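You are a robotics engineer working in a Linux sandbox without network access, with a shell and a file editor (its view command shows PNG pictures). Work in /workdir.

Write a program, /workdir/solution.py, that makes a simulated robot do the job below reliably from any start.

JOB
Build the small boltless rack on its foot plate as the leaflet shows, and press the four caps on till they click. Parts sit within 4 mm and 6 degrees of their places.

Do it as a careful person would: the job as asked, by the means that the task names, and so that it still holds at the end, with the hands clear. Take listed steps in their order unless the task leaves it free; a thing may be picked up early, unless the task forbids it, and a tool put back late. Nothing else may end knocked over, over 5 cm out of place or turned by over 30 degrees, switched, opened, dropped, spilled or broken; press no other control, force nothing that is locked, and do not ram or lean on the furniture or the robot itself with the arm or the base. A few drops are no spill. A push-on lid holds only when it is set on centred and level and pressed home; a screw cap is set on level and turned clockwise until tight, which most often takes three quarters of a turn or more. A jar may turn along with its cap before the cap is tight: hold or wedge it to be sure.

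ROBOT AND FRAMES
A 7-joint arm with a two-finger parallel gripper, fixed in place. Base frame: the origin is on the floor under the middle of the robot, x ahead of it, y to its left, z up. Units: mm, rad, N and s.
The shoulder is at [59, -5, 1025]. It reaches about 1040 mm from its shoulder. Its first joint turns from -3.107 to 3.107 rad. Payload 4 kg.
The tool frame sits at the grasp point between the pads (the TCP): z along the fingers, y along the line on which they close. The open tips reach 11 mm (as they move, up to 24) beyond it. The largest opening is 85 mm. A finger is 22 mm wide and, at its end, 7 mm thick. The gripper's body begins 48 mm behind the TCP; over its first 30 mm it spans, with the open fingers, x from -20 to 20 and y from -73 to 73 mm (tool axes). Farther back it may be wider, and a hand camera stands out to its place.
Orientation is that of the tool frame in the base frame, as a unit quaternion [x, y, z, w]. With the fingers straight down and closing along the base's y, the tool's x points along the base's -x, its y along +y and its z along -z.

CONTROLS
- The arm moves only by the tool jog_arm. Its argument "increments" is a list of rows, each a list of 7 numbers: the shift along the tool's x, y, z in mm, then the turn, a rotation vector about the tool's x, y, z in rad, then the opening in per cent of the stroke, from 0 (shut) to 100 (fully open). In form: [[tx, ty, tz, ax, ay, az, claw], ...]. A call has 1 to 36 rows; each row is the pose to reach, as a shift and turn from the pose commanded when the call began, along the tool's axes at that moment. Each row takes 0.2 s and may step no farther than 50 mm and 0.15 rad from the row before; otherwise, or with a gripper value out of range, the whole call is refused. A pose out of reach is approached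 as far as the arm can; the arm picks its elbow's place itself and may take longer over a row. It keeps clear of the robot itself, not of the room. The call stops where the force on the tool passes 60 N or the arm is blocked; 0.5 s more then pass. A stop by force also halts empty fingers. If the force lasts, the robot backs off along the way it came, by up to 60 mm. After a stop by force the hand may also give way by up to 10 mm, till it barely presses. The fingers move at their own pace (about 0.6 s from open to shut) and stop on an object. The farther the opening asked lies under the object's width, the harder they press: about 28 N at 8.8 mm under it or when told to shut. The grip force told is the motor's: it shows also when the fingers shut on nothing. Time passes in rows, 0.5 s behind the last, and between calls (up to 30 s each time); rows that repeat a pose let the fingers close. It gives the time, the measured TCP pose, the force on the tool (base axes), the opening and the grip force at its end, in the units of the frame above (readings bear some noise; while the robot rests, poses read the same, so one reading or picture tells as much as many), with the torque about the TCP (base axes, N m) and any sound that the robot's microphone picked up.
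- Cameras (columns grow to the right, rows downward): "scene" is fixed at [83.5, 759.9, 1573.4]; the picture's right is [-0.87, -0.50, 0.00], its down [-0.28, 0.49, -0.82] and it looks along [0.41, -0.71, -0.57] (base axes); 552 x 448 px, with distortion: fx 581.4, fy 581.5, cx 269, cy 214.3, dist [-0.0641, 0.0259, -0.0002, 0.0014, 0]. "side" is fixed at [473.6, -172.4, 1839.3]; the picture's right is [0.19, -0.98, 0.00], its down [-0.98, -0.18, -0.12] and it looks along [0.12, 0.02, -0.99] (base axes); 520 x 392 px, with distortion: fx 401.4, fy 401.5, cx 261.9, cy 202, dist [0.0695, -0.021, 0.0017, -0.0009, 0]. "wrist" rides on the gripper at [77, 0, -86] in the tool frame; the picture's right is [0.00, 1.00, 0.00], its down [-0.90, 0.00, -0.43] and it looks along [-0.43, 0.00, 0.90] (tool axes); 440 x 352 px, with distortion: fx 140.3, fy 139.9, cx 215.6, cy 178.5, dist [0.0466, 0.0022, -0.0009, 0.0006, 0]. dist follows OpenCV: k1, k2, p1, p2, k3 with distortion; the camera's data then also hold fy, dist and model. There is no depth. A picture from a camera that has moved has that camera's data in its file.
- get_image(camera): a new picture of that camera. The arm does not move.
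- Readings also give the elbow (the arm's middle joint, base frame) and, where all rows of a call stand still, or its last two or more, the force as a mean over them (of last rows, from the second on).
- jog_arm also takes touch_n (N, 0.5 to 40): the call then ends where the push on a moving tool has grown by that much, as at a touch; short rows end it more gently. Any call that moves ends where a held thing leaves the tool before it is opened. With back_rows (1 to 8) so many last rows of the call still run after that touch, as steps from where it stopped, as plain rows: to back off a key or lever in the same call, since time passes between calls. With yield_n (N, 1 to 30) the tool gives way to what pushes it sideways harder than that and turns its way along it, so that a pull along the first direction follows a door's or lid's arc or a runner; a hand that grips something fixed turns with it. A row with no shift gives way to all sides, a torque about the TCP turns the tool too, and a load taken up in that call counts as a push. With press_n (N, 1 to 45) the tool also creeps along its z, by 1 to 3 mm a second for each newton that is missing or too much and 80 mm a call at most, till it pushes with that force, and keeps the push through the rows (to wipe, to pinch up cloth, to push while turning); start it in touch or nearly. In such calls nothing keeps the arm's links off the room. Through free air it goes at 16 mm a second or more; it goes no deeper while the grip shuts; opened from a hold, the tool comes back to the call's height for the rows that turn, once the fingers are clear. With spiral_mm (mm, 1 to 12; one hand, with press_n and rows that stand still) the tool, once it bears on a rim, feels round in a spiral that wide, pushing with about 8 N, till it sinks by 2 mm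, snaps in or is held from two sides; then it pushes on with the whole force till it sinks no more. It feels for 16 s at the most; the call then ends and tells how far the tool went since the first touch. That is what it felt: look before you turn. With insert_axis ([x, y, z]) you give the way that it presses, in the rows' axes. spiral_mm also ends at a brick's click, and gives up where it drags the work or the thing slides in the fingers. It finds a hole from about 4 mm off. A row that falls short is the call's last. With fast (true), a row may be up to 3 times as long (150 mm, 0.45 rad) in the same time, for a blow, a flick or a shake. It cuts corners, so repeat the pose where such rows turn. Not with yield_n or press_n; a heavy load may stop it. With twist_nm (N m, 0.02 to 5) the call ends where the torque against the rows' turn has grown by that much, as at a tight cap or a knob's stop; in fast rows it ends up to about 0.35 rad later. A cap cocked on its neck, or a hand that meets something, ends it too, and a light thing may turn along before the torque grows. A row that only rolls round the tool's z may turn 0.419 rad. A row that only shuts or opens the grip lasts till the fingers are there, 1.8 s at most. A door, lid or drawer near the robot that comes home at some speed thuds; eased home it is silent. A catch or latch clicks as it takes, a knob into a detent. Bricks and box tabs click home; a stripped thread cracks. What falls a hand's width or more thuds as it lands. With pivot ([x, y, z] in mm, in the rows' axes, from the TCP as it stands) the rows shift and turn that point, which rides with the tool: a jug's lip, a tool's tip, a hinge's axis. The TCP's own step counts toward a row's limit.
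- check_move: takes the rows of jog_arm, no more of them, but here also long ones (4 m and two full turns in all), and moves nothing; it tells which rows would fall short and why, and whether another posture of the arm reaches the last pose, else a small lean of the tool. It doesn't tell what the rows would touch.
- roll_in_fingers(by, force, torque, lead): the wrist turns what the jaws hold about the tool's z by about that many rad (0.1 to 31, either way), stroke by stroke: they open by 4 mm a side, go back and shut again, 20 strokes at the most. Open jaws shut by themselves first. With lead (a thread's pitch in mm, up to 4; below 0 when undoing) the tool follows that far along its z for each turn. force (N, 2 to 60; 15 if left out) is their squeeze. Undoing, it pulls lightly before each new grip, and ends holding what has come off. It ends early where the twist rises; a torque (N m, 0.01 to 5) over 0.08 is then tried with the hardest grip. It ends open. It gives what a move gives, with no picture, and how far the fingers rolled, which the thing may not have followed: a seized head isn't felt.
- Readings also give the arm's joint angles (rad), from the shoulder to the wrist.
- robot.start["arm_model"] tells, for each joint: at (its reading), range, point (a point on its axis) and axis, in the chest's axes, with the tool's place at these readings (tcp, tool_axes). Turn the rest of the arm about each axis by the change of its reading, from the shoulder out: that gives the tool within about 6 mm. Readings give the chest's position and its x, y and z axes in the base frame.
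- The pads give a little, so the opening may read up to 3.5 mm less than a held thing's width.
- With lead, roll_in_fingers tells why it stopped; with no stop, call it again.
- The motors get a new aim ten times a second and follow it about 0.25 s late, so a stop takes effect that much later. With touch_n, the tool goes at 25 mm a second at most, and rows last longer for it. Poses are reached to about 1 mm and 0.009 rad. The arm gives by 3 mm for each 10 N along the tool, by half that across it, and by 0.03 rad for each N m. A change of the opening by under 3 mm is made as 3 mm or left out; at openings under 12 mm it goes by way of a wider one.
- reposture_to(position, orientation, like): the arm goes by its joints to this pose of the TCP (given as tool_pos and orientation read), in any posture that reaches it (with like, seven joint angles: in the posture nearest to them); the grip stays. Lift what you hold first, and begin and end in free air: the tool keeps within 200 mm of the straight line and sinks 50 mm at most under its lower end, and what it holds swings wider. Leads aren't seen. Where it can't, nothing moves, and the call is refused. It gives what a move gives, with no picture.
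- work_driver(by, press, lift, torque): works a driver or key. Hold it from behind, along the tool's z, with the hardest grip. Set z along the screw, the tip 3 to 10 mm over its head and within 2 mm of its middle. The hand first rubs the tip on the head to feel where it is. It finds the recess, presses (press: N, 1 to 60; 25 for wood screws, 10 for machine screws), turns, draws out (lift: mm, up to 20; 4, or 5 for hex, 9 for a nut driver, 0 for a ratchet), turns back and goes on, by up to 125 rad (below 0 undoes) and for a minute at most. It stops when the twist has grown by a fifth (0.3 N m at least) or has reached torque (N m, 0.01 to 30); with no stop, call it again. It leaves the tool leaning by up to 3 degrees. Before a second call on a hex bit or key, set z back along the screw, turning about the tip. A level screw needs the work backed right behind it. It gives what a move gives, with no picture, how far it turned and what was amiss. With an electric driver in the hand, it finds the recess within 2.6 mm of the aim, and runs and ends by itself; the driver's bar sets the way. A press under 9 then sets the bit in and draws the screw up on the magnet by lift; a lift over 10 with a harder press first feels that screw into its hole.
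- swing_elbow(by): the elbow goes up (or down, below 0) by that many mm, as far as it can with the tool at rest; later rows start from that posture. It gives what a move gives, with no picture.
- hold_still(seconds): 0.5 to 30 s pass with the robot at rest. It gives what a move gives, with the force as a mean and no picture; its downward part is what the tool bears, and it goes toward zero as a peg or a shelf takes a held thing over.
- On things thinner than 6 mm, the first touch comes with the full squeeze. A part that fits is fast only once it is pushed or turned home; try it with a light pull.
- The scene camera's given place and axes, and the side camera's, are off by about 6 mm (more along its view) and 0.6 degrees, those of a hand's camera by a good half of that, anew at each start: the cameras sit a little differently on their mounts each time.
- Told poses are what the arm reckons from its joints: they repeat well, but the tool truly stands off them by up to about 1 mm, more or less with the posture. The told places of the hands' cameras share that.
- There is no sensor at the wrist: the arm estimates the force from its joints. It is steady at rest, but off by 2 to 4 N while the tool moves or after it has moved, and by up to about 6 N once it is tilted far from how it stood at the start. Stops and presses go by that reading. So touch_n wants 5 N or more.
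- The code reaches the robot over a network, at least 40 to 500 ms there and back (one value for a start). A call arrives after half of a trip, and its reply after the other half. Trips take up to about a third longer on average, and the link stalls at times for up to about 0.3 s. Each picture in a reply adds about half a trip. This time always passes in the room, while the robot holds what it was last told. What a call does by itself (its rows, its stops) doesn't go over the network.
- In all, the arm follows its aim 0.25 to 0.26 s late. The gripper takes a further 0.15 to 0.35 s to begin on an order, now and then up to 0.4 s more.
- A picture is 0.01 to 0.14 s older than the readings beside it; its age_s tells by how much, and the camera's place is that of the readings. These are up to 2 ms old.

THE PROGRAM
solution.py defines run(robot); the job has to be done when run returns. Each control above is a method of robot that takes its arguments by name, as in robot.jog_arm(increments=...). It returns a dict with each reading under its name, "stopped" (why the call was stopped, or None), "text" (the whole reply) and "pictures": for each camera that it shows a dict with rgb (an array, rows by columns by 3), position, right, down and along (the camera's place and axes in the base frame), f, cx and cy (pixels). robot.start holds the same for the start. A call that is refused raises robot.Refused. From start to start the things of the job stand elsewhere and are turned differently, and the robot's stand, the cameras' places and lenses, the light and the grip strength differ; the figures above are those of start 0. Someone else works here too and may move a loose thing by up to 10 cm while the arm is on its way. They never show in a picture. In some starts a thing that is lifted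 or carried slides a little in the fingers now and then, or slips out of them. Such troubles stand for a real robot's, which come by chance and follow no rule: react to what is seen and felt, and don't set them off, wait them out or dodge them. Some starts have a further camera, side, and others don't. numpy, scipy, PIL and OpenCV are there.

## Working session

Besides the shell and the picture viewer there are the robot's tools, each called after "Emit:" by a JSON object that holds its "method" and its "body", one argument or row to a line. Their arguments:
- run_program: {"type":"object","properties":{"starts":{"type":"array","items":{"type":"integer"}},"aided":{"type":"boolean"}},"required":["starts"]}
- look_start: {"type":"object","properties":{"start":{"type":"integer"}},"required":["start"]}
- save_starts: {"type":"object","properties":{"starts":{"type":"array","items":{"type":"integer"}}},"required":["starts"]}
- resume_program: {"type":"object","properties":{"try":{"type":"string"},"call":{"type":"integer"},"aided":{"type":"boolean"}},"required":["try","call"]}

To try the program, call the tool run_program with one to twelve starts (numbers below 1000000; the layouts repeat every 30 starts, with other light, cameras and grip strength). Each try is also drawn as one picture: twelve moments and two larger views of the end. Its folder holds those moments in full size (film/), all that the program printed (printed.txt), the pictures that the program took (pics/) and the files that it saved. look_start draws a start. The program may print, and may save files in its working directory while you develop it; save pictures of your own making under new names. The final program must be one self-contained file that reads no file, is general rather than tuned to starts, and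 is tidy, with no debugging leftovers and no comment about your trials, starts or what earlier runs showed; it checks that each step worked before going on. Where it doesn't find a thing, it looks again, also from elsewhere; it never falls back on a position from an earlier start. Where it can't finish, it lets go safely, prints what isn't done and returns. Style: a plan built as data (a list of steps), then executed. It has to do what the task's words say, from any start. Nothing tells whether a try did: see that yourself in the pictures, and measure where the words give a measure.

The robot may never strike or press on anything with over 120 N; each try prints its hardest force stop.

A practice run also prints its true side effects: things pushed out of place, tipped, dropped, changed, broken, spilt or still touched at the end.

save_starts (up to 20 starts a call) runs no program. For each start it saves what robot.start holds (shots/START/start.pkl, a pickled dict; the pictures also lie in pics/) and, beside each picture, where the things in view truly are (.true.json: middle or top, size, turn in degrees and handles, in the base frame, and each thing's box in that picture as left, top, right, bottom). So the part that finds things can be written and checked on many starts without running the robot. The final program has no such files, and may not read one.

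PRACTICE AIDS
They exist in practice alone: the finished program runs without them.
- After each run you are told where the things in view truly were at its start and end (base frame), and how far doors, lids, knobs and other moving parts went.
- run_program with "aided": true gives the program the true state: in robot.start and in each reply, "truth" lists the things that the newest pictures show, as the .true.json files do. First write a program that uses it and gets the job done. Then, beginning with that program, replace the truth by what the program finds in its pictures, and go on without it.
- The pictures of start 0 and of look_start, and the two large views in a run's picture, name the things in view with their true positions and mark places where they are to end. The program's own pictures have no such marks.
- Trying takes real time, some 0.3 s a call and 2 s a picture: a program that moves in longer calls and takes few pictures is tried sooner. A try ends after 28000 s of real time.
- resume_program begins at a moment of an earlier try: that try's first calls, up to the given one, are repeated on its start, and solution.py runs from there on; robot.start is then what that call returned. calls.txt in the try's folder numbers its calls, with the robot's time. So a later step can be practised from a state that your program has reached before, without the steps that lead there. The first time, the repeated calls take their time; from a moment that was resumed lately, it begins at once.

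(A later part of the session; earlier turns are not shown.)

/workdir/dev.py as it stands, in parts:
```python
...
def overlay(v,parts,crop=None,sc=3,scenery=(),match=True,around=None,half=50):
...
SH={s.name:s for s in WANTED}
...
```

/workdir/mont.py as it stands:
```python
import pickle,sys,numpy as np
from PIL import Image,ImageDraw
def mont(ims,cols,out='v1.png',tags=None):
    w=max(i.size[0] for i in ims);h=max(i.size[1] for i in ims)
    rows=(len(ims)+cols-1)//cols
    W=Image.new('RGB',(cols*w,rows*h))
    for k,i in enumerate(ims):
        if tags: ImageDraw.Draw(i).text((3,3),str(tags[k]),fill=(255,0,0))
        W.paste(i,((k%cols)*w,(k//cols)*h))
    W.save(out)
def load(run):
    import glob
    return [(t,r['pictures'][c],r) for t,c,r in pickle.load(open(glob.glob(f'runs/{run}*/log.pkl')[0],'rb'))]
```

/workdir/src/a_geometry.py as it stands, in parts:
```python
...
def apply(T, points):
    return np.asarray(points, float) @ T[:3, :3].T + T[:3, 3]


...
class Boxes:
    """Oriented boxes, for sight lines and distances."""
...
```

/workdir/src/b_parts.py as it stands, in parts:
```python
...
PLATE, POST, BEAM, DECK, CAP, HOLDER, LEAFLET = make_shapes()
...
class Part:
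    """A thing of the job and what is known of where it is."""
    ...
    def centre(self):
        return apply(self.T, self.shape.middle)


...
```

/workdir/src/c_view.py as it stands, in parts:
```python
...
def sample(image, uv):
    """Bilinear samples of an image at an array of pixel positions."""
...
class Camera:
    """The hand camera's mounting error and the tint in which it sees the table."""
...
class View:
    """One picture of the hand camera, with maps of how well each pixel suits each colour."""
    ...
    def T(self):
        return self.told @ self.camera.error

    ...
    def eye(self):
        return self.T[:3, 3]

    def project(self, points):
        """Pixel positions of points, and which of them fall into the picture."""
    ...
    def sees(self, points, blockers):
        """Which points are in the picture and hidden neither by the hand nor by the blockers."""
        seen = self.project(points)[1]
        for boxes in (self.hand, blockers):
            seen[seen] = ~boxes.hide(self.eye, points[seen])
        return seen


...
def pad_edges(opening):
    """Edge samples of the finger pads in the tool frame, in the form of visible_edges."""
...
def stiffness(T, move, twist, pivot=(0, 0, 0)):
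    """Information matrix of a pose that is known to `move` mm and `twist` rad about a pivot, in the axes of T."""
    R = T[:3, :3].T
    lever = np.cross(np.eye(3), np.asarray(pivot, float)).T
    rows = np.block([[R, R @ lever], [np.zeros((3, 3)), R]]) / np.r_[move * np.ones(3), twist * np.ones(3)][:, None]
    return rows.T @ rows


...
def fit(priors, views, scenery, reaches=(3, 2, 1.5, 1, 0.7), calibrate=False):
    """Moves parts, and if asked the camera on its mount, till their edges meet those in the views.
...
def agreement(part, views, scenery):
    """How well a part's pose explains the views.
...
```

```bash
cd /workdir && for s in 8; do grep -v "^ *[0-9.]* *\.[0-9]* jog" runs/009_start$s/log.txt | cut -c1-220 | awk '/PUT cap/{f=1} f' | head -70; done; echo ------; grep -v "^ *[0-9.]* *\.[0-9]* jog" runs/009_start3/log.txt | cut -c1-250 | head -90
```

```text
 409.0 PUT cap (-1, 1)
 409.0  TAKE [523. 312. 748.] contact [0.  0.  8.5] close 0 lean 11/11 roll 0.00 open 49.0 final
 423.3   PIC 37
 423.3   confirm cap [-0.6, 0.3, -0.0] [0.0, 0.0, -1.6] [ 1.    0.94 48.41]
 430.5   feel False left [-0.1, 0.0, -0.2] [0.1, -0.0, -0.1]
 440.9   PIC 38
 440.9   held [-2.5, 0.0, -2.9] [0.0, -0.9, 0.1] [ 0.94  0.98 25.93]
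 440.9   rack foot [-0.1, 0.2, 0.0] [0.0, -0.0, 0.0] q0.55/50 ; post [-0.2, 0.4, 0.1] [-0.0, -0.0, -0.3] q0.85/36
 445.2   PIC 39
 445.2   held [0.2, -0.0, -0.1] [0.0, 0.0, -0.0] [ 0.96  0.99 26.58]
 445.2   rack foot [0.3, 0.1, 0.0] [0.0, -0.0, 0.0] q0.53/53 ; post [0.2, 0.2, 0.0] [0.0, -0.0, -0.3] q0.82/36
 456.1   feel True left [-0.0, -0.3, 12.8] [-0.0, -0.2, -0.1]
 462.9   feel True left [0.5, 0.3, 12.7] [-0.3, -0.6, 0.1]
 469.5   feel True left [0.4, -0.2, 15.3] [-0.5, -0.2, -0.0]
 476.5   feel True left [-0.7, 0.6, 12.6] [-0.0, 0.2, 0.0]
 483.4   feel True left [-0.6, -0.5, 12.7] [0.3, 0.0, -0.1]
 490.1   feel True left [-0.0, -1.0, 12.7] [0.2, 0.0, -0.2]
 496.9   feel True left [-0.0, -0.6, 12.4] [-0.2, 0.3, -0.2]
 504.0   feel True left [1.1, 0.2, 12.5] [-0.3, -0.4, 0.1]
 510.6   feel True left [0.9, 0.9, 12.3] [0.1, -0.1, -0.1]
 517.4   feel True left [0.9, -0.2, 15.4] [-0.1, -0.2, -0.0]
 524.4   feel True left [0.9, 0.2, 15.1] [-0.1, -0.8, 0.0]
 531.2   feel True left [0.6, 0.5, 14.9] [-0.2, -0.0, 0.1]
 538.0   feel True left [0.4, -0.1, 15.2] [-0.2, -0.0, 0.1]
 544.9   feel True left [0.8, 0.2, 15.0] [-0.3, 0.2, 0.2]
 551.9   feel True left [0.3, 0.2, 15.4] [-0.4, -0.2, 0.1]
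 558.7   feel True left [0.5, -0.1, 15.3] [-0.3, -0.6, 0.1]
 565.6   feel True left [0.3, -0.0, 14.9] [-0.4, -0.3, 0.2]
 566.8 TROUBLE the cap would not go in
 566.8 Traceback (most recent call last):
  File "solution.py", line 1483, in run
    getattr(builder, step.action)(step.shape, step.place)
    ~~~~~~~~~~~~~~~~~~~~~~~~~~~~~^^^^^^^^^^^^^^^^^^^^^^^^
  File "solution.py", line 1520, in f
    r=old(self,*a,**k)
  File "solution.py", line 1431, in put
    self.insert(move, shape, place)
    ~~~~~~~~~~~^^^^^^^^^^^^^^^^^^^^
  File "solution.py", line 1409, in insert
    raise Trouble(f'the {shape.name} would not go in')
<run_path>.Trouble: the cap would not go in

During handling of the above exception, another exception occurred:

Traceback (most recent call last):
  File "solution.py", line 1549, in run
    try: _run(_Robot(robot))
         ~~~~^^^^^^^^^^^^^^^
  File "solution.py", line 1487, in run
    builder.recover()
    ~~~~~~~~~~~~~~~^^
  File "solution.py", line 1458, in recover
    raise SystemExit
SystemExit

 566.8 END
------
   8.5    .1 rep 0  [541.2, -136.6, 1060.0] F [0.3, 2.1, -0.9] w 85.2 q3 0.0 
  14.4   PIC 0
  17.8   PIC 1
  21.7   PIC 2
  25.5   PIC 3
  29.4   PIC 4
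  32.8   PIC 5
  36.1   PIC 6
  39.1   PIC 7
  42.6   PIC 8
  46.2   PIC 9
  49.6   PIC 10
  52.7   PIC 11
  52.7 SURVEY cpu 37 cam [-1.41  1.34  5.73] [-0.14  0.22  0.11] foot[575,-122,761] leaf[970,-56,837] post[620,156,760] deck[729,-399,758] beam[485,-489,752] beam[565,-468,752] post[724,-156,820] post[454,100,820] post[731,-32,820] post[612,159,835] 
  52.7 PUT post (-1, -1)
  52.7  TAKE [454. 100. 820.] contact [  0.   0. 148.] close 0 lean 0/0 roll 0.00 open 42.0 final
  89.0   PIC 12
  89.0   confirm post [-0.2, -0.5, -0.0] [-0.0, -0.0, -1.7] [ 0.56  0.93 95.93]
  94.8   feel False left [-0.2, 0.0, -0.8] [0.2, -0.2, -0.1]
 102.5   PIC 13
 102.5   held [1.7, 0.1, -0.1] [0.0, -0.5, 0.0] [ 0.52  0.91 74.13]
 102.5   rack foot [0.2, -0.1, -0.1] [-0.0, 0.0, 0.0] q0.72/119
 112.1   feel False left [-0.5, -0.1, 2.4] [-0.0, -0.1, -0.1]
 116.0   PIC 14
 116.0   rack foot [0.2, -0.2, -0.1] [-0.0, -0.0, -0.0] q0.75/141
 116.0   confirm post [-0.9, 0.1, -0.0] [-0.0, -0.0, -0.1] [ 0.75  0.98 89.03]
 116.0 PUT post (1, -1)
 116.0  TAKE [612. 159. 835.] contact [  0.   0. 148.] close 0 lean 0/0 roll 0.00 open 42.0 final
 121.9   PIC 15
 121.9   confirm post [-0.4, 0.4, -0.0] [-0.0, -0.0, 1.0] [ 0.8   0.77 91.65]
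 127.5   feel False left [-0.3, -0.2, -0.8] [0.0, 0.0, -0.1]
 135.4   PIC 16
 135.4   held [-1.3, 0.2, 0.0] [0.1, 0.4, -0.0] [ 0.37  0.85 69.09]
 135.4   rack foot [-0.2, 0.2, 0.0] [-0.0, -0.0, 0.0] q0.74/112
 145.2   feel False left [0.1, 0.0, 2.2] [-0.1, -0.3, 0.3]
 148.9   PIC 17
 148.9   rack foot [-0.0, 0.4, -0.0] [0.0, -0.0, 0.0] q0.74/132
 148.9   confirm post [0.0, -0.2, -0.0] [-0.0, 0.0, 0.8] [ 0.66  0.97 87.41]
 148.9 PUT post (-1, 1)
 148.9  TAKE [731. -32. 820.] contact [  0.   0. 136.] close 0 lean 0/0 roll 0.00 open 42.0 final
 153.0   PIC 18
 153.0   confirm post [0.2, 0.3, 0.0] [-0.0, -0.0, 2.1] [ 0.72  0.89 95.81]
 159.3   feel False left [-0.1, 0.2, 0.1] [0.1, 0.1, 0.1]
 166.5   PIC 19
 166.5   held [-17.2, 3.6, -7.5] [1.4, 6.6, 0.0] [ 0.63  0.94 52.47]
 166.5   rack foot [-1.0, -0.3, -0.3] [-0.0, 0.0, -0.2] q0.82/160
 169.5   PIC 20
 169.5   held [15.2, -3.1, 0.5] [-1.5, -7.1, -0.0] [ 0.72  0.98 61.45]
 169.5   rack foot [-0.0, 0.4, -0.2] [-0.0, 0.0, -0.1] q0.89/143
 172.6   PIC 21
 172.6   held [-0.0, 0.4, -0.0] [0.1, 0.0, 0.0] [ 0.67  0.96 61.39]
 172.6   rack foot [0.4, -0.3, -0.3] [0.0, 0.0, 0.2] q0.84/155
 182.4   feel False left [0.1, 0.8, -0.7] [-0.1, 0.0, 0.1]
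 185.9   PIC 22
 185.9   rack foot [-0.4, 0.4, 0.0] [0.0, -0.0, -0.2] q0.84/151
 185.9   confirm post [0.0, -0.7, 0.0] [-0.0, -0.0, -0.2] [ 0.68  0.98 89.58]
 185.9 PUT post (1, 1)
 185.9  TAKE [ 724. -156.  820.] contact [  0.   0. 148.] close 0 lean 11/11 roll 0.00 open 42.0 final
 194.0   PIC 23
 194.0   confirm post [-0.7, -1.2, -0.0] [0.0, 0.0, -0.9] [  0.76   0.85 110.14]
 199.8   feel False left [-0.7, -0.4, -1.5] [-0.2, 0.2, -0.1]
 209.4   PIC 24
 209.4   held [-11.3, 4.4, 2.3] [1.5, 4.0, 0.2] [ 0.74  0.82 82.01]
 209.4   rack foot [0.9, -0.3, -0.1] [0.0, -0.0, 0.4] q0.85/117
 212.2   PIC 25
 212.2   held [-0.1, -0.2, 0.3] [-0.1, -0.0, -0.0] [ 0.64  0.85 82.08]
 212.2   rack foot [-0.3, -0.3, -0.0] [-0.0, -0.0, -0.0] q0.85/146
 219.8   feel True left [-0.3, 0.5, 33.7] [0.1, 0.1, -0.3]
 224.6   feel True left [0.2, 0.1, 33.8] [0.0, -0.0, 0.1]
 229.6   feel True left [-0.3, 0.6, 33.6] [0.0, -0.0, 0.1]
 234.5   feel True left [0.3, 0.1, 33.8] [0.0, 0.1, 0.1]
 237.8   feel True left [-0.1, 0.4, 33.7] [0.1, 0.1, -0.2]
 242.7   feel True left [0.3, 0.9, 34.0] [-0.2, -0.1, -0.1]
 247.7   feel True left [-0.1, 0.3, 34.0] [-0.1, -0.2, -0.2]
 252.5   feel True left [0.3, -0.5, 33.9] [-0.1, -0.0, 0.1]
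 255.8   feel True left [0.0, 0.2, 33.8] [-0.1, -0.0, 0.1]
 260.7   feel True left [0.6, -0.0, 33.6] [-0.1, -0.1, 0.1]
 265.7   feel True left [-0.1, 0.8, 33.6] [-0.1, -0.0, 0.1]
 270.6   feel True left [-0.2, -0.3, 34.5] [-0.1, -0.0, 0.1]
 275.4   feel True left [-0.1, 0.0, 34.5] [0.3, 0.2, -0.1]
 280.4   feel True left [-0.1, -0.0, 34.3] [0.1, 0.4, 0.4]
 285.3   feel True left [0.1, 0.1, 34.3] [-0.3, 0.3, 0.4]
 290.4   feel True left [0.2, -0.5, 34.0] [-0.1, 0.1, -0.2]
 295.3   feel True left [-0.4, 0.0, 33.7] [0.1, -0.4, -0.2]
 296.2 TROUBLE the post would not go in
 296.2 Traceback (most recent call last):
  File "solution.py", line 1483, in run
    getattr(builder, step.action)(step.shape, step.place)
    ~~~~~~~~~~~~~~~~~~~~~~~~~~~~~^^^^^^^^^^^^^^^^^^^^^^^^
  File "solution.py", line 1520, in f
```

View /workdir/start0/pics/000_scene.png

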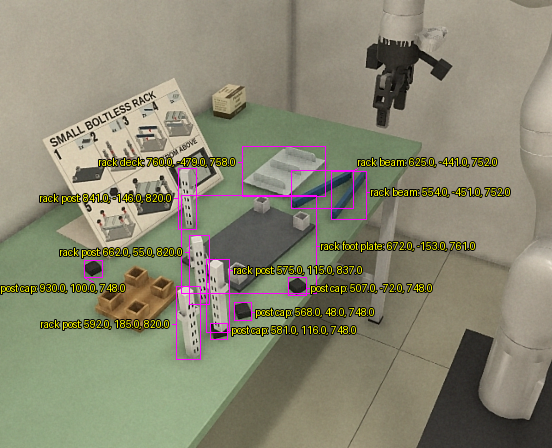

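```bash
cd /workdir && cat >> dev.py <<'EOF'

class _Cam: pass
def snap(run,n,k):
    s=pickle.load(open(f'runs/{run}_start{n}/s{k:03d}.pkl','rb'))
    c=Camera.__new__(Camera); c.error=s['error']; c.tint=s['tint']
    v=View(c,*s['shot']); v.rgb=s['shot'][0]['rgb']
    parts=[Part(SH[a],T) for a,T,h in s['parts']]
    held=next((p for p,(a,T,h) in zip(parts,s['parts']) if h),None)
    if held: held.T=v.tool@s['in_hand']
    return v,parts,held,s
EOF
cat > /tmp/a.py <<'EOF'
exec(open('dev.py').read())
ims=[]
for k in (19,20,24,25):
    v,parts,held,s=snap('009',3,k)
    print(k,held.centre,np.degrees(np.arccos(held.T[2,2])),[ (x['centre'],x['tilt'],x['yaw']) for x in s['truth'] if x['name']=='rack post' and np.linalg.norm(x['centre']-held.centre)<40])
    ims.append(overlay(v,[held],(150,60,290,260),3))
W=Image.new('RGB',(420*4,600))
for i,m in enumerate(ims): W.paste(m,(420*i,0))
W.save('v1.png')
EOF
python /tmp/a.py
```

```text
19 [ 491.42 -226.86  874.16] 0.3435933076807419 [([492.0, -227.0, 874.0], 0, 78.0)]
20 [ 490.91 -226.59  873.23] 0.048909310127821765 [([498.0, -228.0, 882.0], 7, 78.0)]
24 [540.68   8.95 873.82] 0.30820534054812865 [([538.0, 9.0, 876.0], 1, -102.0)]
25 [540.26   8.27 872.83] 0.35558156268176916 [([543.0, 7.0, 873.0], 4, -102.0)]
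```

View /workdir/v1.png

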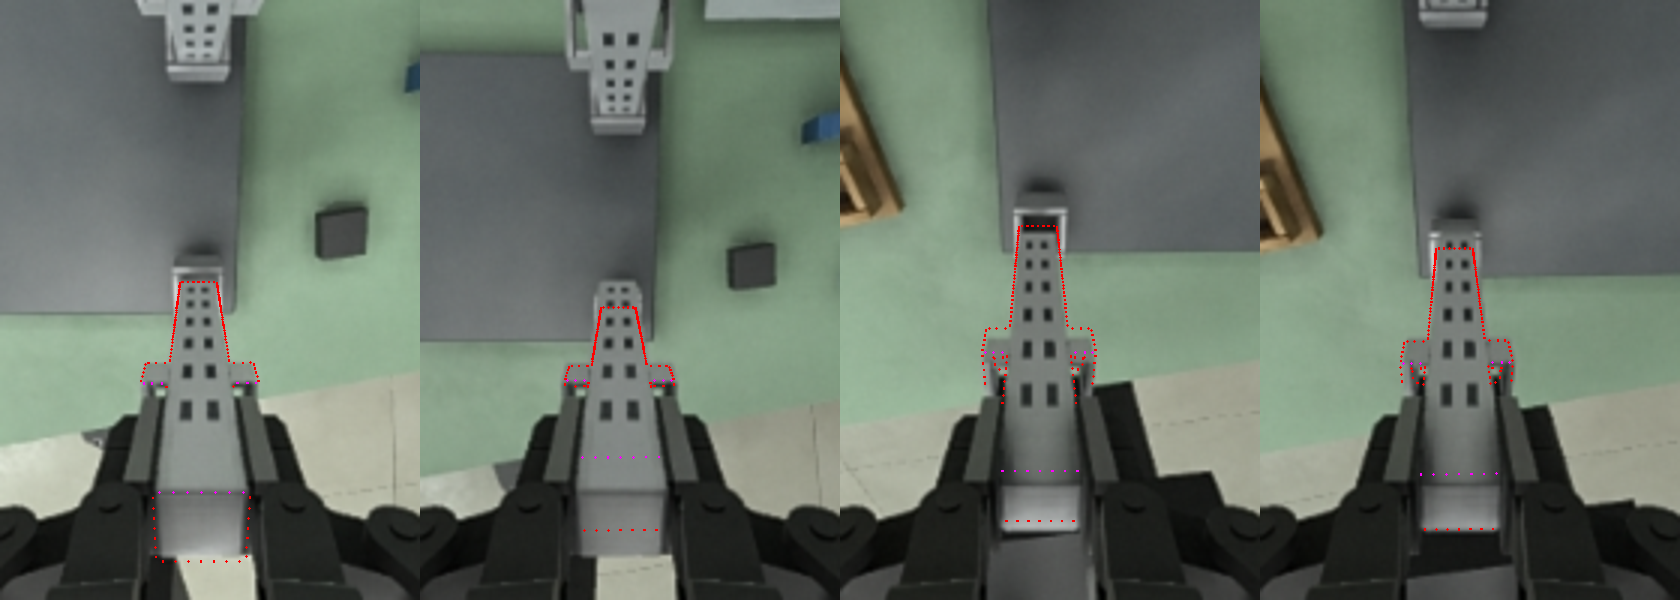

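```bash
cd /workdir && for s in 2 21; do cat runs/009_start$s/log.txt | awk '/PUT cap/{f=1} f' | grep -E "held|feel|snap|PRESS|TAKE" | cut -c1-230 | head -24; echo; done; cat > /tmp/a.py <<'EOF'
exec(open('dev.py').read())
ims=[]
for n,k in ((8,38),(8,39)):
    v,parts,held,s=snap('009',n,k)
    print(k,held.centre,np.degrees(np.arccos(held.T[2,2])),[ (x['name'],x['centre'],x['tilt'],x['yaw']) for x in s['truth'] if np.linalg.norm(x['centre'][:2]-held.centre[:2])<30])
    ims.append(overlay(v,parts,(160,140,280,290),5))
    ims.append(overlay(v,[],(160,140,280,290),5))
W=Image.new('RGB',(600*3,750))
for i,m in enumerate(ims[:3]): W.paste(m,(600*i,0))
W.save('v1.png')
EOF
python /tmp/a.py
```

```text
 336.1  TAKE [581. 214. 748.] contact [0.  0.  8.5] close 0 lean 0/0 roll 0.00 open 49.0 final
 351.0   feel False left [-0.3, -0.5, 0.1] [0.0, -0.2, -0.0]
 358.9   held [-1.2, 2.6, -2.8] [4.7, 2.4, 0.1] [ 0.99  0.99 29.62]
 361.7   held [0.1, -0.1, -0.1] [0.0, -0.0, 0.1] [ 0.97  1.   31.06]
 370.4   feel True left [0.3, -0.6, 15.5] [0.2, 0.3, 0.0]
 375.8   feel False left [-0.3, 0.4, 3.7] [-0.1, -0.2, 0.1]
 379.2 PRESS (-1, -1)
 392.7    .218 jog 31 {'touch_n': 35} [666.4, -213.7, 940.6] F [-0.7, -2.1, 4.1] w 0.0 q3 0.1 heard: snap | stopped in row 30: the force on the tool changed by as much as was asked; the commanded pose now lies on the row's line, a
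 392.7   feel True left [0.5, 0.3, 32.3] [0.2, -0.3, 0.1]
 394.1  TAKE [475. 299. 746.] contact [0.  0.  8.5] close 1 lean 2/0 roll 0.00 open 49.0 final
 406.6   feel False left [-0.8, 0.1, 0.1] [0.2, 0.1, 0.0]
 416.6   held [0.1, 0.3, 0.1] [0.0, -0.0, 0.1] [ 0.95  0.99 36.57]
 424.4   feel False left [0.3, -0.2, 4.3] [-0.1, -0.3, 0.1]
 428.0 PRESS (-1, 1)
 440.1    .246 jog 30 {'touch_n': 35} [561.3, -270.7, 940.4] F [1.7, -2.3, 4.1] w 0.0 q3 0.2 heard: snap | stopped in row 27: the force on the tool changed by as much as was asked; the commanded pose now lies on the row's line, as
 440.1   feel True left [2.0, -0.2, 32.2] [-0.2, -0.4, 0.2]
 441.5  TAKE [769. 118. 749.] contact [0.  0.  8.5] close 1 lean 11/11 roll 0.00 open 49.0 final
 453.5   feel False left [-0.0, 0.0, 0.5] [0.0, -0.3, -0.1]
 461.4   held [-1.4, -1.0, -2.5] [-2.1, 3.9, -0.1] [ 0.99  0.99 30.18]
 464.1   held [0.0, 0.0, 0.0] [0.0, 0.0, 0.0] [ 1.    0.99 30.21]
 472.2   feel True left [0.6, -0.7, 4.7] [0.1, -0.2, 0.2]
 475.4 PRESS (1, -1)
 487.7    .278 jog 30 {'touch_n': 35} [555.1, -4.7, 940.2] F [-0.1, -1.4, 2.3] w 0.0 q3 0.0 heard: snap | stopped in row 26: the force on the tool changed by as much as was asked; the commanded pose now lies on the row's line, as 
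 487.7   feel True left [1.3, 0.1, 31.6] [0.2, -0.0, -0.0]

 354.6  TAKE [382. 110. 748.] contact [0.  0.  8.5] close 1 lean 11/11 roll 0.00 open 49.0 final
 369.0   feel False left [-0.0, -0.3, -0.7] [0.0, -0.1, 0.2]
 382.3   held [0.1, -1.8, -0.1] [-10.3, -0.6, -0.0] [ 0.81  0.95 36.23]
 386.1   held [0.2, 0.2, -0.0] [10.5, 0.6, -0.1] [ 0.93  0.96 30.  ]
 390.6   held [-0.1, 0.0, -0.1] [0.0, 0.0, 0.0] [ 0.75  0.97 30.  ]
 402.1   feel True left [0.4, -0.8, 5.1] [-0.1, -0.3, 0.1]
 405.4 PRESS (-1, -1)
 424.6   feel True left [3.6, -2.3, 33.6] [-0.4, -1.4, 0.1]
 426.2  TAKE [380. -65. 747.] contact [0.  0.  8.5] close 0 lean 11/11 roll 0.00 open 49.0 final
 438.4   feel False left [0.0, -0.1, -0.9] [0.1, -0.1, -0.0]
 447.5   held [0.0, 0.1, 2.1] [-2.2, -0.1, 0.0] [ 0.39  0.95 32.  ]
 451.0   held [0.0, -0.1, -0.2] [0.0, -0.0, 0.0] [ 0.43  0.96 32.  ]
 460.9   feel True left [0.5, 0.0, 5.7] [0.0, 0.2, 0.0]
 464.4 PRESS (1, -1)
 481.5    .241 jog 31 {'touch_n': 35} [668.4, 33.6, 940.7] F [-0.9, -1.3, 3.5] w 0.0 q3 0.1 heard: snap | stopped in row 28: the force on the tool changed by as much as was asked; the commanded pose now lies on the row's line, as 
 481.5   feel True left [1.6, 1.1, 32.4] [0.0, -0.3, 0.0]
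 483.1  TAKE [806. 190. 748.] contact [0.  0.  8.5] close 0 lean 23/23 roll 0.00 open 49.0 final
 495.6   feel False left [0.2, 1.3, 0.2] [0.1, 0.0, 0.3]
 505.7   held [0.0, 1.5, -6.6] [-2.4, -0.0, -0.0] [ 0.91  0.95 25.01]
 508.4   held [0.0, -0.3, -0.1] [-0.0, -0.0, -0.0] [ 0.9   0.97 25.67]
 518.1   feel False left [-0.1, -0.2, -0.0] [-0.0, -0.0, 0.1]
 521.9 PRESS (-1, 1)
 538.0    .272 jog 30 {'touch_n': 35} [564.0, -217.5, 940.3] F [0.1, -0.4, 3.7] w 0.0 q3 0.3 heard: snap | stopped in row 26: the force on the tool changed by as much as was asked; the commanded pose now lies on the row's line, as
 538.0   feel True left [1.1, -0.6, 31.8] [-0.1, -0.3, 0.2]

38 [ 721.61 -185.06  927.42] 0.2759855941991054 [('rack post', [722.0, -185.0, 832.0], 0, 178.0), ('post cap', [721.0, -185.0, 927.0], 1, 93.0)]
39 [ 721.68 -183.96  929.19] 0.1603032472984007 [('rack post', [722.0, -185.0, 832.0], 0, 178.0), ('post cap', [724.0, -185.0, 932.0], 1, 92.0)]
```

View /workdir/v1.png

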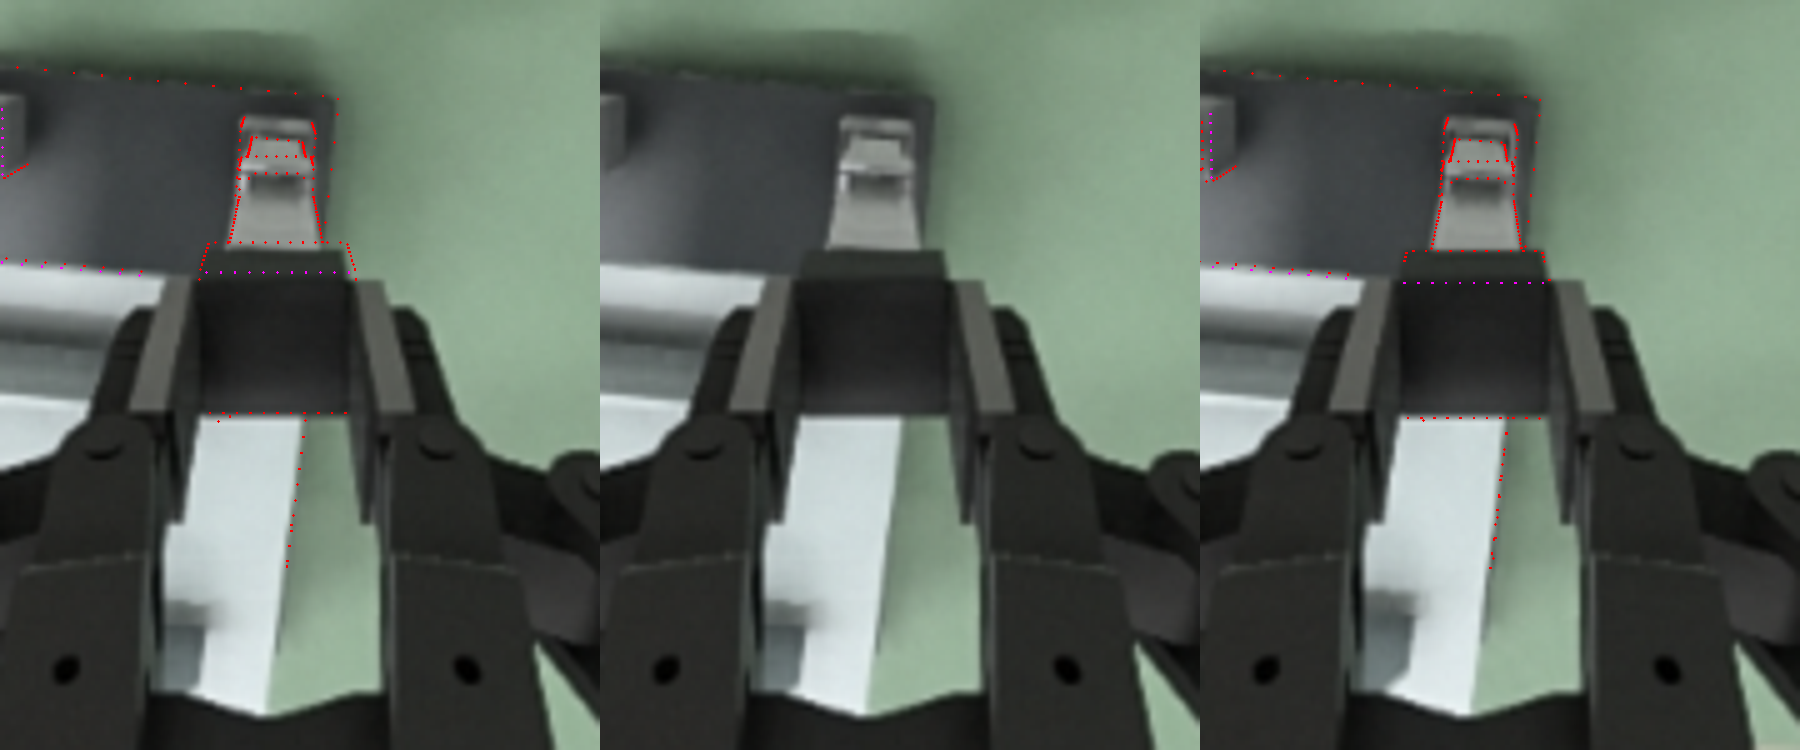

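```bash
cd /workdir && cat resid.py | head -40; python - <<'EOF'
import pickle,json
s=pickle.load(open('runs/009_start8/s038.pkl','rb'))
for x in s['truth']:
    if x['name'] in('post cap','rack post'): print(x)
print(s['error'])
EOF
grep SURVEY runs/009_start*/log.txt | cut -c1-110; ls runs/009_start8 | head -5; ls shots/0 shots/0/pics; head -c 900 shots/0/pics/*wrist.true.json
```

```text
exec(open('/workdir/dev.py').read())
def faceres(shape,obs,sym=(0,1)):
    """least squares for the shift of each face plane, from (view,T,blockers) observations"""
    keys={};rows=[]
    for v,T,B in obs:
        e=visible_edges(v,shape,T,B)
        if len(e[0])<3: continue
        P,normal,found,w,dens=match_edges(v,T,e,1.0)
        for p,al,n,f,ww,o in zip(e[0],e[1],normal,found,w*dens,e[4]):
            if ww<0.15: continue
            r={}
            for ax in range(3):
                if al[ax]: continue
                sg=np.sign(p[ax]) if ax in sym else 1
                d=np.eye(3)[ax]*sg*0.5
                uv=v.project(apply(T,np.array([p,p+d])))[0]
                k=keys.setdefault((ax,round(p[ax]*sg,1)),len(keys)); r[k]=(uv[1]-uv[0])@n*2
            rows.append((r,f,ww,o))
    A=np.zeros((len(rows),len(keys)+1)); b=np.array([r[1] for r in rows]); w=np.array([r[2] for r in rows])
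    for i,r in enumerate(rows):
        for k,x in r[0].items(): A[i,k]=x
        A[i,-1]=r[3]
    x=np.zeros(A.shape[1])
    for it in range(6):
        W=w/(1+((b-A@x)/0.6)**2)**2; H=A.T@(A*W[:,None])+np.eye(len(x))*1; H[-1,-1]+=1e6; x=np.linalg.solve(H,A.T@(W*b))
    sd=np.sqrt(np.diag(np.linalg.inv(H)))
    print(shape.name,'rms %.2f'%np.sqrt((W*(b-A@x)**2).sum()/W.sum()),'; '.join('%s %.1f->%.2f(%.2f)'%('xyz'[k[0]],k[1],k[1]+x[i],sd[i]) for k,i in sorted(keys.items())))
if __name__=='__main__':
  obs={s:[] for s in (PLATE,POST,BEAM,DECK,CAP)}
  for n in S8:
    L=rec(n); cams,V=mkviews(L); parts=tparts(alltruth(L))
    fit({p:RESTING for p in parts},V,[],(3,2,2,1.5,1,1,0.7,0.7),True)
    B=Boxes([(p.T,p.shape.boxes) for p in parts])
    for p in parts: obs[p.shape]+=[(v,p.T,B) for v in V if np.linalg.norm(v.eye-p.centre)<420]
  for s in obs: faceres(s,obs[s])
{'name': 'rack post', 'centre': [487.0, -55.0, 832.0], 'size': [36.0, 20.0, 160.0], 'yaw': -2.0, 'tilt': 0, 'foot_top_z': [752.0, 912.0]}
{'name': 'rack post', 'centre': [727.0, -65.0, 832.0], 'size': [36.0, 20.0, 160.0], 'yaw': -2.0, 'tilt': 0, 'foot_top_z': [752.0, 912.0]}
{'name': 'rack post', 'centre': [482.0, -175.0, 832.0], 'size': [36.0, 20.0, 160.0], 'yaw': 178.0, 'tilt': 0, 'foot_top_z': [752.0, 912.0]}
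{'name': 'rack post', 'centre': [722.0, -185.0, 832.0], 'size': [36.0, 20.0, 160.0], 'yaw': 178.0, 'tilt': 0, 'foot_top_z': [752.0, 912.0]}
{'name': 'post cap', 'centre': [505.0, 118.0, 748.0], 'size': [27.0, 27.0, 17.0], 'yaw': -96.0, 'tilt': 0, 'foot_top_z': [740.0, 757.0]}
{'name': 'post cap', 'centre': [532.0, 33.0, 748.0], 'size': [27.0, 27.0, 17.0], 'yaw': -35.0, 'tilt': 0, 'foot_top_z': [740.0, 757.0]}
{'name': 'post cap', 'centre': [721.0, -185.0, 927.0], 'size': [27.0, 27.0, 17.0], 'yaw': 93.0, 'tilt': 1, 'foot_top_z': [919.0, 936.0]}
{'name': 'post cap', 'centre': [501.0, 224.0, 748.0], 'size': [27.0, 27.0, 17.0], 'yaw': -65.0, 'tilt': 0, 'foot_top_z': [740.0, 757.0]}
[[ 9.99997169e-01  2.26609128e-03  7.25740768e-04  1.22603785e+00]
 [-2.26415993e-03  9.99993923e-01 -2.65105629e-03 -1.59334789e+00]
 [-7.31743893e-04  2.64940559e-03  9.99996223e-01 -3.08548248e+00]
 [ 0.00000000e+00  0.00000000e+00  0.00000000e+00  1.00000000e+00]]
runs/009_start2/log.txt:  49.5 SURVEY cpu 42 cam [0.64 0.78 1.8 ] [-0.   -0.17 -0.23] foot[557,-138,761] leaf[
runs/009_start21/log.txt:  54.5 SURVEY cpu 40 cam [-4.59  0.2  -3.68] [-0.1   0.42  0.33] foot[614,-94,761] le
runs/009_start21/log.txt: 591.2 SURVEY cpu 11 cam [-4.59  0.2  -3.68] [-0.1   0.42  0.33] foot[615,-93,760] le
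runs/009_start3/log.txt:  52.7 SURVEY cpu 37 cam [-1.41  1.34  5.73] [-0.14  0.22  0.11] foot[575,-122,761] le
runs/009_start8/log.txt:  59.6 SURVEY cpu 36 cam [ 1.23 -1.59 -3.09] [ 0.15  0.04 -0.13] foot[604,-119,761] le
calls.txt
end.pkl
film
film.png
log.txt
shots/0:
pics
start.pkl

shots/0/pics:
000_scene.json
000_scene.png
000_scene.true.json
000_side.json
000_side.png
000_side.true.json
000_wrist.json
000_wrist.png
000_wrist.true.json
{"time_s": 0.0, "things": [{"name": "rack foot plate", "centre": [672.0, -153.0, 761.0], "size": [290.0, 170.0, 42.0], "yaw": -97.0, "tilt": 0, "foot_top_z": [740.0, 782.0], "box": [196, 187, 279, 235]}, {"name": "rack post", "centre": [841.0, -146.0, 820.0], "size": [36.0, 20.0, 160.0], "yaw": -162.0, "tilt": 0, "foot_top_z": [740.0, 900.0], "box": [232, 238, 244, 281]}, {"name": "rack post", "centre": [662.0, 55.0, 820.0], "size": [36.0, 20.0, 160.0], "yaw": -134.0, "tilt": 0, "foot_top_z": [740.0, 900.0], "box": [285, 205, 320, 246]}, {"name": "rack post", "centre": [575.0, 115.0, 837.0], "size": [36.0, 20.0, 160.0], "yaw": 174.0, "tilt": 1, "foot_top_z": [757.0, 917.0], "box": [310, 189, 363, 228]}, {"name": "rack post", "centre": [592.0, 185.0, 820.0], "size": [36.0, 20.0, 160.0], "yaw": -102.0, "tilt": 0, "foot_top_z": [740.0, 900.0], "box": [326, 190, 384, 229]}, {"name": "rack be
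```

```bash
cd /workdir && cat > /tmp/a.py <<'EOF'
exec(open('dev.py').read())
ims=[]
def pads(v,im,crop,sc):
    d=ImageDraw.Draw(im); e=pad_edges(v.opening); uv=v.project(apply(v.tool,e[0]))[0]
    for x,y in (uv+0.5-crop[:2])*sc: d.ellipse((x-1.5,y-1.5,x+1.5,y+1.5),fill=(0,255,255))
    return im
def gam(v): v.rgb=(255*(v.rgb/255.)**0.6).astype('u1')
v,parts,held,s=snap('009',8,38); gam(v); c=(170,170,270,260); print(v.opening)
ims.append(pads(v,overlay(v,[held],c,8),c,8))
v,parts,held,s=snap('009',8,37); gam(v); c=(150,160,290,260); print(v.opening)
ims.append(pads(v,overlay(v,parts,c,7),c,7))
W=Image.new('RGB',(1800,720))
W.paste(ims[0],(0,0)); W.paste(ims[1],(810,0))
W.save('v1.png')
EOF
python /tmp/a.py
```

```text
26.9
48.8
```

View /workdir/v1.png

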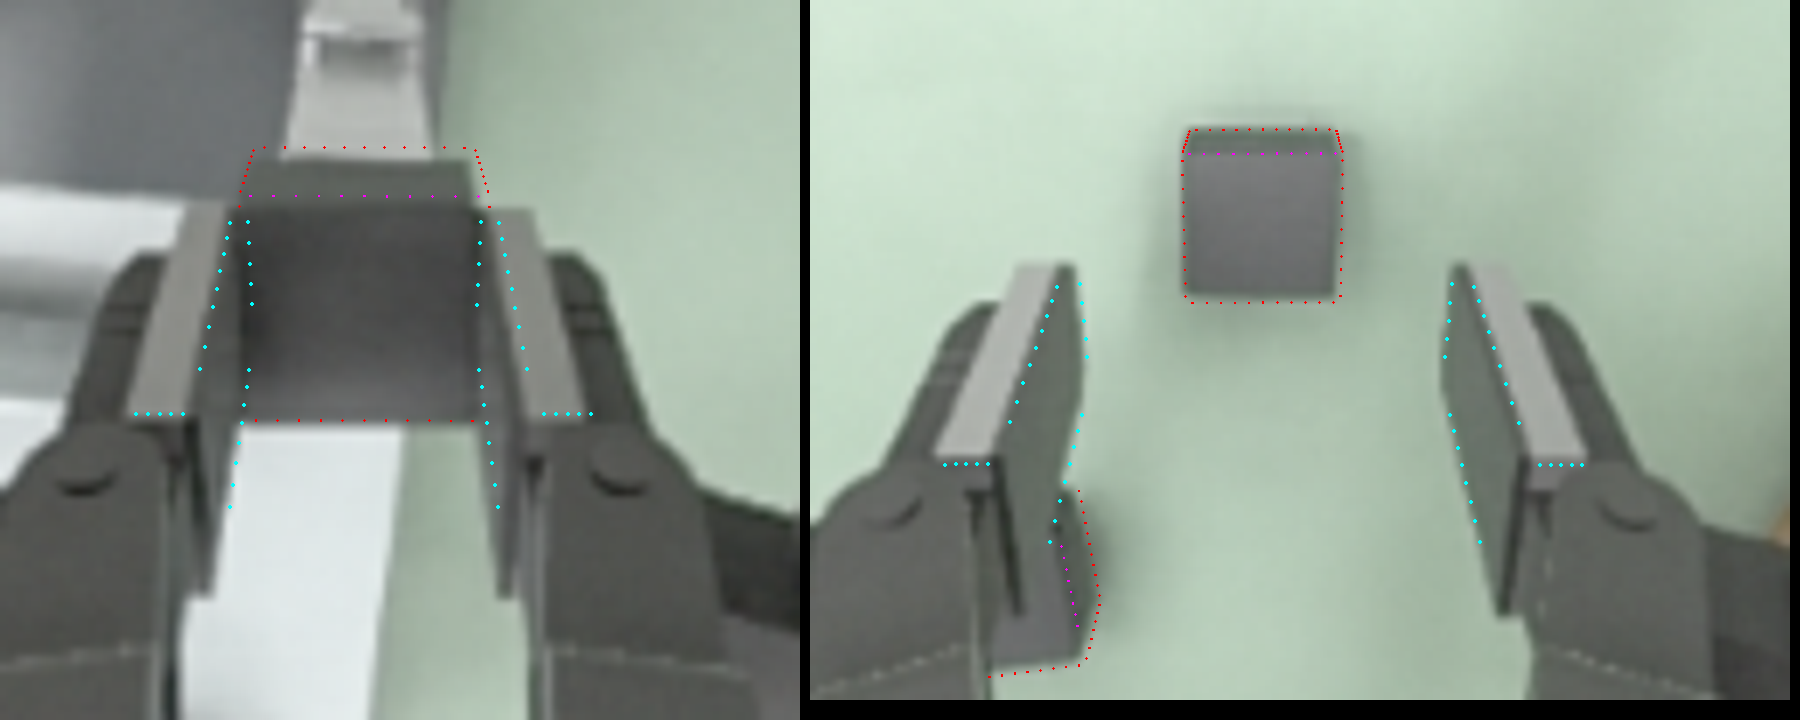

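```bash
cd /workdir && cat > /tmp/a.py <<'EOF'
exec(open('dev.py').read())
acc={}
def rect(v,T,B,origin,e1,e2,n,size,res=5):
    a,b=np.meshgrid(np.arange(size[0]*res)/res+.5/res,np.arange(size[1]*res)/res+.5/res)
    P=apply(T,origin+a[...,None]*e1+b[...,None]*e2)
    N=T[:3,:3]@n
    d=v.eye-P; dist=np.linalg.norm(d,axis=-1); fac=(d@N)/dist
    if fac.max()<0.3: return None
    uv,ok=v.project(P)
    ok=v.sees((P+0.4*N).reshape(-1,3)[::1],B).reshape(ok.shape)
    im=sample(v.rgb.astype('f4').mean(2),uv)
    if ok.sum()<500: return None
    w=ok*np.maximum(fac,0)**3*(100/dist)**4
    return im/np.percentile(im[ok],70),w
for n in (2,3,8,21):
    for f in sorted(glob.glob(f'runs/009_start{n}/s0*.pkl'))[12:]:
        k=int(f[-7:-4]); v,parts,held,s=snap('009',n,k)
        B=Boxes([(p.T,p.shape.boxes) for p in parts])
        for p in parts:
            if p is held or np.linalg.norm(p.centre-v.eye)>300: continue
            if p.shape is POST:
                fit({p:stiffness(np.eye(4),(1,1,0.1),(0.003,0.003,0.03))},[v],parts,(1.5,1,.7))
                if agreement(p,[v],parts)[0]<0.6: continue
                F={'post+y':[(np.array([-12*g,10*g,0.]),X*g,Z,Y*g,(24,160)) for g in(1,-1)],'post+x':[(np.array([10*g,-12*g,0.]),Y*g,Z,X*g,(24,160)) for g in (1,-1)]}
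            elif p.shape is BEAM:
                F={'beam y':[(np.array([-110*g,6*g,0.]),Z,X*g,Y*g,(24,220)) for g in(1,-1)]}
            else: continue
            for key,fs in F.items():
                for a in fs:
                    r=rect(v,p.T,B,*a)
                    if r: 
                        c=acc.setdefault(key,[0,0]); c[0]=c[0]+r[0]*r[1]; c[1]=c[1]+r[1]
W=Image.new('L',(1100,400))
for i,(k,(a,w)) in enumerate(acc.items()):
    m=a/np.maximum(w,1e-9); print(k)
    W.paste(Image.fromarray(np.clip(m.T*180,0,255).astype('u1')),(0,130*i))
    if k=='post+y':
        np.save('/tmp/m.npy',m)
        col=m[:,[35,40,45,75,80,85]].mean(1); print(np.round(col[::5][:100],1))
        print(np.round(m[385:415].mean(0)[::3],2))
W.save('v1.png')
EOF
python /tmp/a.py
```

```text
post+y
[0.7 0.7 0.7 0.7 0.7 0.7 0.7 0.7 0.7 0.7 0.7 0.7 0.6 0.6 0.6 0.6 0.5 0.5 0.6 0.6 0.6 0.6 0.7 0.8 0.8 0.8 0.9 0.9 0.8 0.8 0.8 0.8 0.8 0.8 0.7 0.7 0.6 0.6 0.6 0.6 0.6 0.6 0.6 0.6 0.7 0.8 0.9 0.9 0.9
 1.  1.  1.  1.  1.  1.  0.9 0.9 0.8 0.7 0.6 0.6 0.6 0.6 0.6 0.6 0.6 0.7 0.8 0.9 0.9 1.  1.  1.  1.  1.  1.  1.  1.  0.9 0.9 0.8 0.7 0.6 0.5 0.5 0.5 0.5 0.6 0.6 0.7 0.8 0.9 1.  1.  1.  1.  1.  1.
 1.  1. ]
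[0.99 0.99 0.98 1.   1.01 1.01 1.   1.   0.99 0.97 0.91 0.84 0.77 0.73 0.71 0.74 0.82 0.89 0.94 0.98 0.99 0.98 0.94 0.86 0.79 0.76 0.74 0.76 0.81 0.88 0.94 0.98 1.   1.01 1.   0.99 0.98 0.97 0.98
 0.99]
post+x
beam y
```

View /workdir/v1.png

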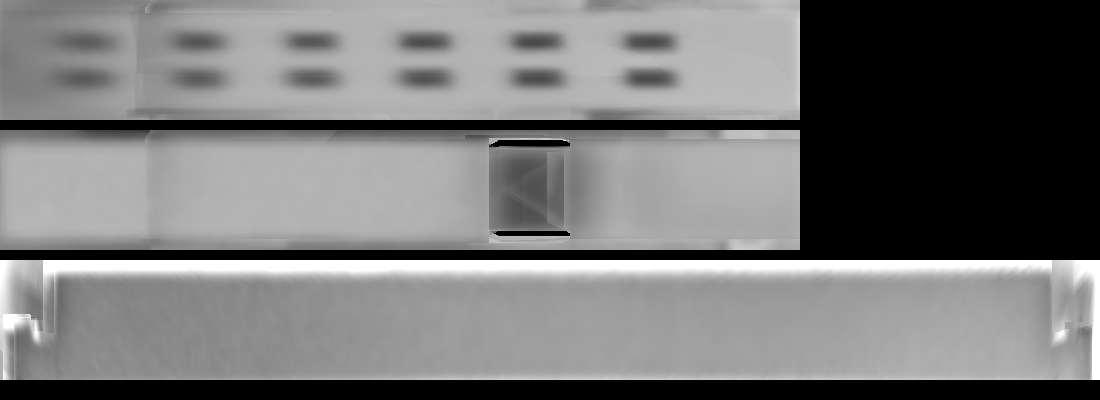

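```bash
cd /workdir && python - <<'EOF'
import json,glob,numpy as np
for n in range(30):
    T=[]
    for f in glob.glob(f'shots/{n}/pics/*.true.json'):
        for x in json.load(open(f))['things']:
            if not any(x['name']==y['name'] and x['centre']==y['centre'] for y in T): T.append(x)
    job=[x for x in T if x['name'].startswith(('rack','post'))]
    o=[x for x in T if x not in job]
    print(n,[(x['name'],[int(c) for c in x['centre'][:2]],int(x['size'][2]),int(min(np.hypot(*np.subtract(x['centre'],y['centre'])[:2]) for y in job))) for x in o],end='; ')
EOF
echo; awk '$1>400 && $1<427' runs/009_start21/log.txt | cut -c1-250
```

```text
0 []; 1 []; 2 []; 3 []; 4 []; 5 []; 6 []; 7 []; 8 []; 9 []; 10 []; 11 []; 12 []; 13 []; 14 []; 15 []; 16 []; 17 []; 18 []; 19 []; 20 []; 21 []; 22 []; 23 []; 24 []; 25 []; 26 []; 27 []; 28 []; 29 []; 
 402.1    .200 jog 11 {'touch_n': 7} [680.6, -205.1, 928.7] F [1.3, 0.5, 2.6] w 26.9 q3 -0.1 stopped in row 11: the force on the tool changed by as much as was asked; the commanded pose now lies on the row's line, as far along as the tool got
 402.1   feel True left [0.4, -0.8, 5.1] [-0.1, -0.3, 0.1]
 403.6    .201 jog 3  [680.5, -203.9, 928.5] F [1.1, 0.3, 0.7] w 34.1 q3 -0.1 mean force: [1.17, 0.39, 1.23]
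 405.4    .202 jog 5  [680.2, -203.9, 974.0] F [1.1, 1.5, -1.3] w 34.1 q3 -0.1 
 405.4   PIC 38
 405.4   rack foot [-0.3, -0.0, -0.0] [0.0, 0.0, -0.0] q0.66/14
 405.4   confirm cap [0.8, -2.0, -0.0] [0.0, 0.0, -0.3] [ 0.97  0.94 53.16]
 405.4 PRESS (-1, -1)
 407.9    .204 jog 3  [680.3, -203.9, 973.9] F [1.0, 1.5, -1.4] w 0.0 q3 -0.1 mean force: [1.03, 1.49, -1.31]
 414.5    .205 jog 25  [676.3, -210.2, 955.5] F [0.5, 0.6, -0.4] w 0.0 q3 0.2 
 415.5    .206 jog 1  [677.0, -211.0, 953.8] F [-0.1, -0.2, 0.4] w 0.0 q3 0.2 
 416.5    .207 jog 1  [676.6, -210.1, 955.6] F [0.7, 1.0, -0.8] w 0.0 q3 0.2 
 417.5    .208 jog 1  [675.7, -210.7, 954.4] F [1.1, 1.1, 0.1] w 0.0 q3 0.2 
 424.6    .209 jog 30 {'touch_n': 35} [680.1, -212.8, 943.4] F [0.3, 0.8, 3.2] w 0.0 q3 0.2 stopped in row 30: the force on the tool changed by as much as was asked; the commanded pose now lies on the row's line, as far along as the tool got
 424.6   feel True left [3.6, -2.3, 33.6] [-0.4, -1.4, 0.1]
 426.2    .210 jog 4  [676.3, -210.0, 976.9] F [0.8, -0.4, -1.3] w 0.0 q3 0.2 
 426.2 PUT cap (1, -1)
 426.2  TAKE [380. -65. 747.] contact [0.  0.  8.5] close 0 lean 11/11 roll 0.00 open 49.0 final
```

```bash
cd /workdir && python - <<'EOF'
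from PIL import Image
W=Image.new('RGB',(276*6,224*5))
for n in range(30): W.paste(Image.open(f'shots/{n}/pics/000_scene.png').resize((276,224),Image.LANCZOS),(276*(n%6),224*(n//6)))
W.save('v1.png')
EOF
```

```text
(no output)
```

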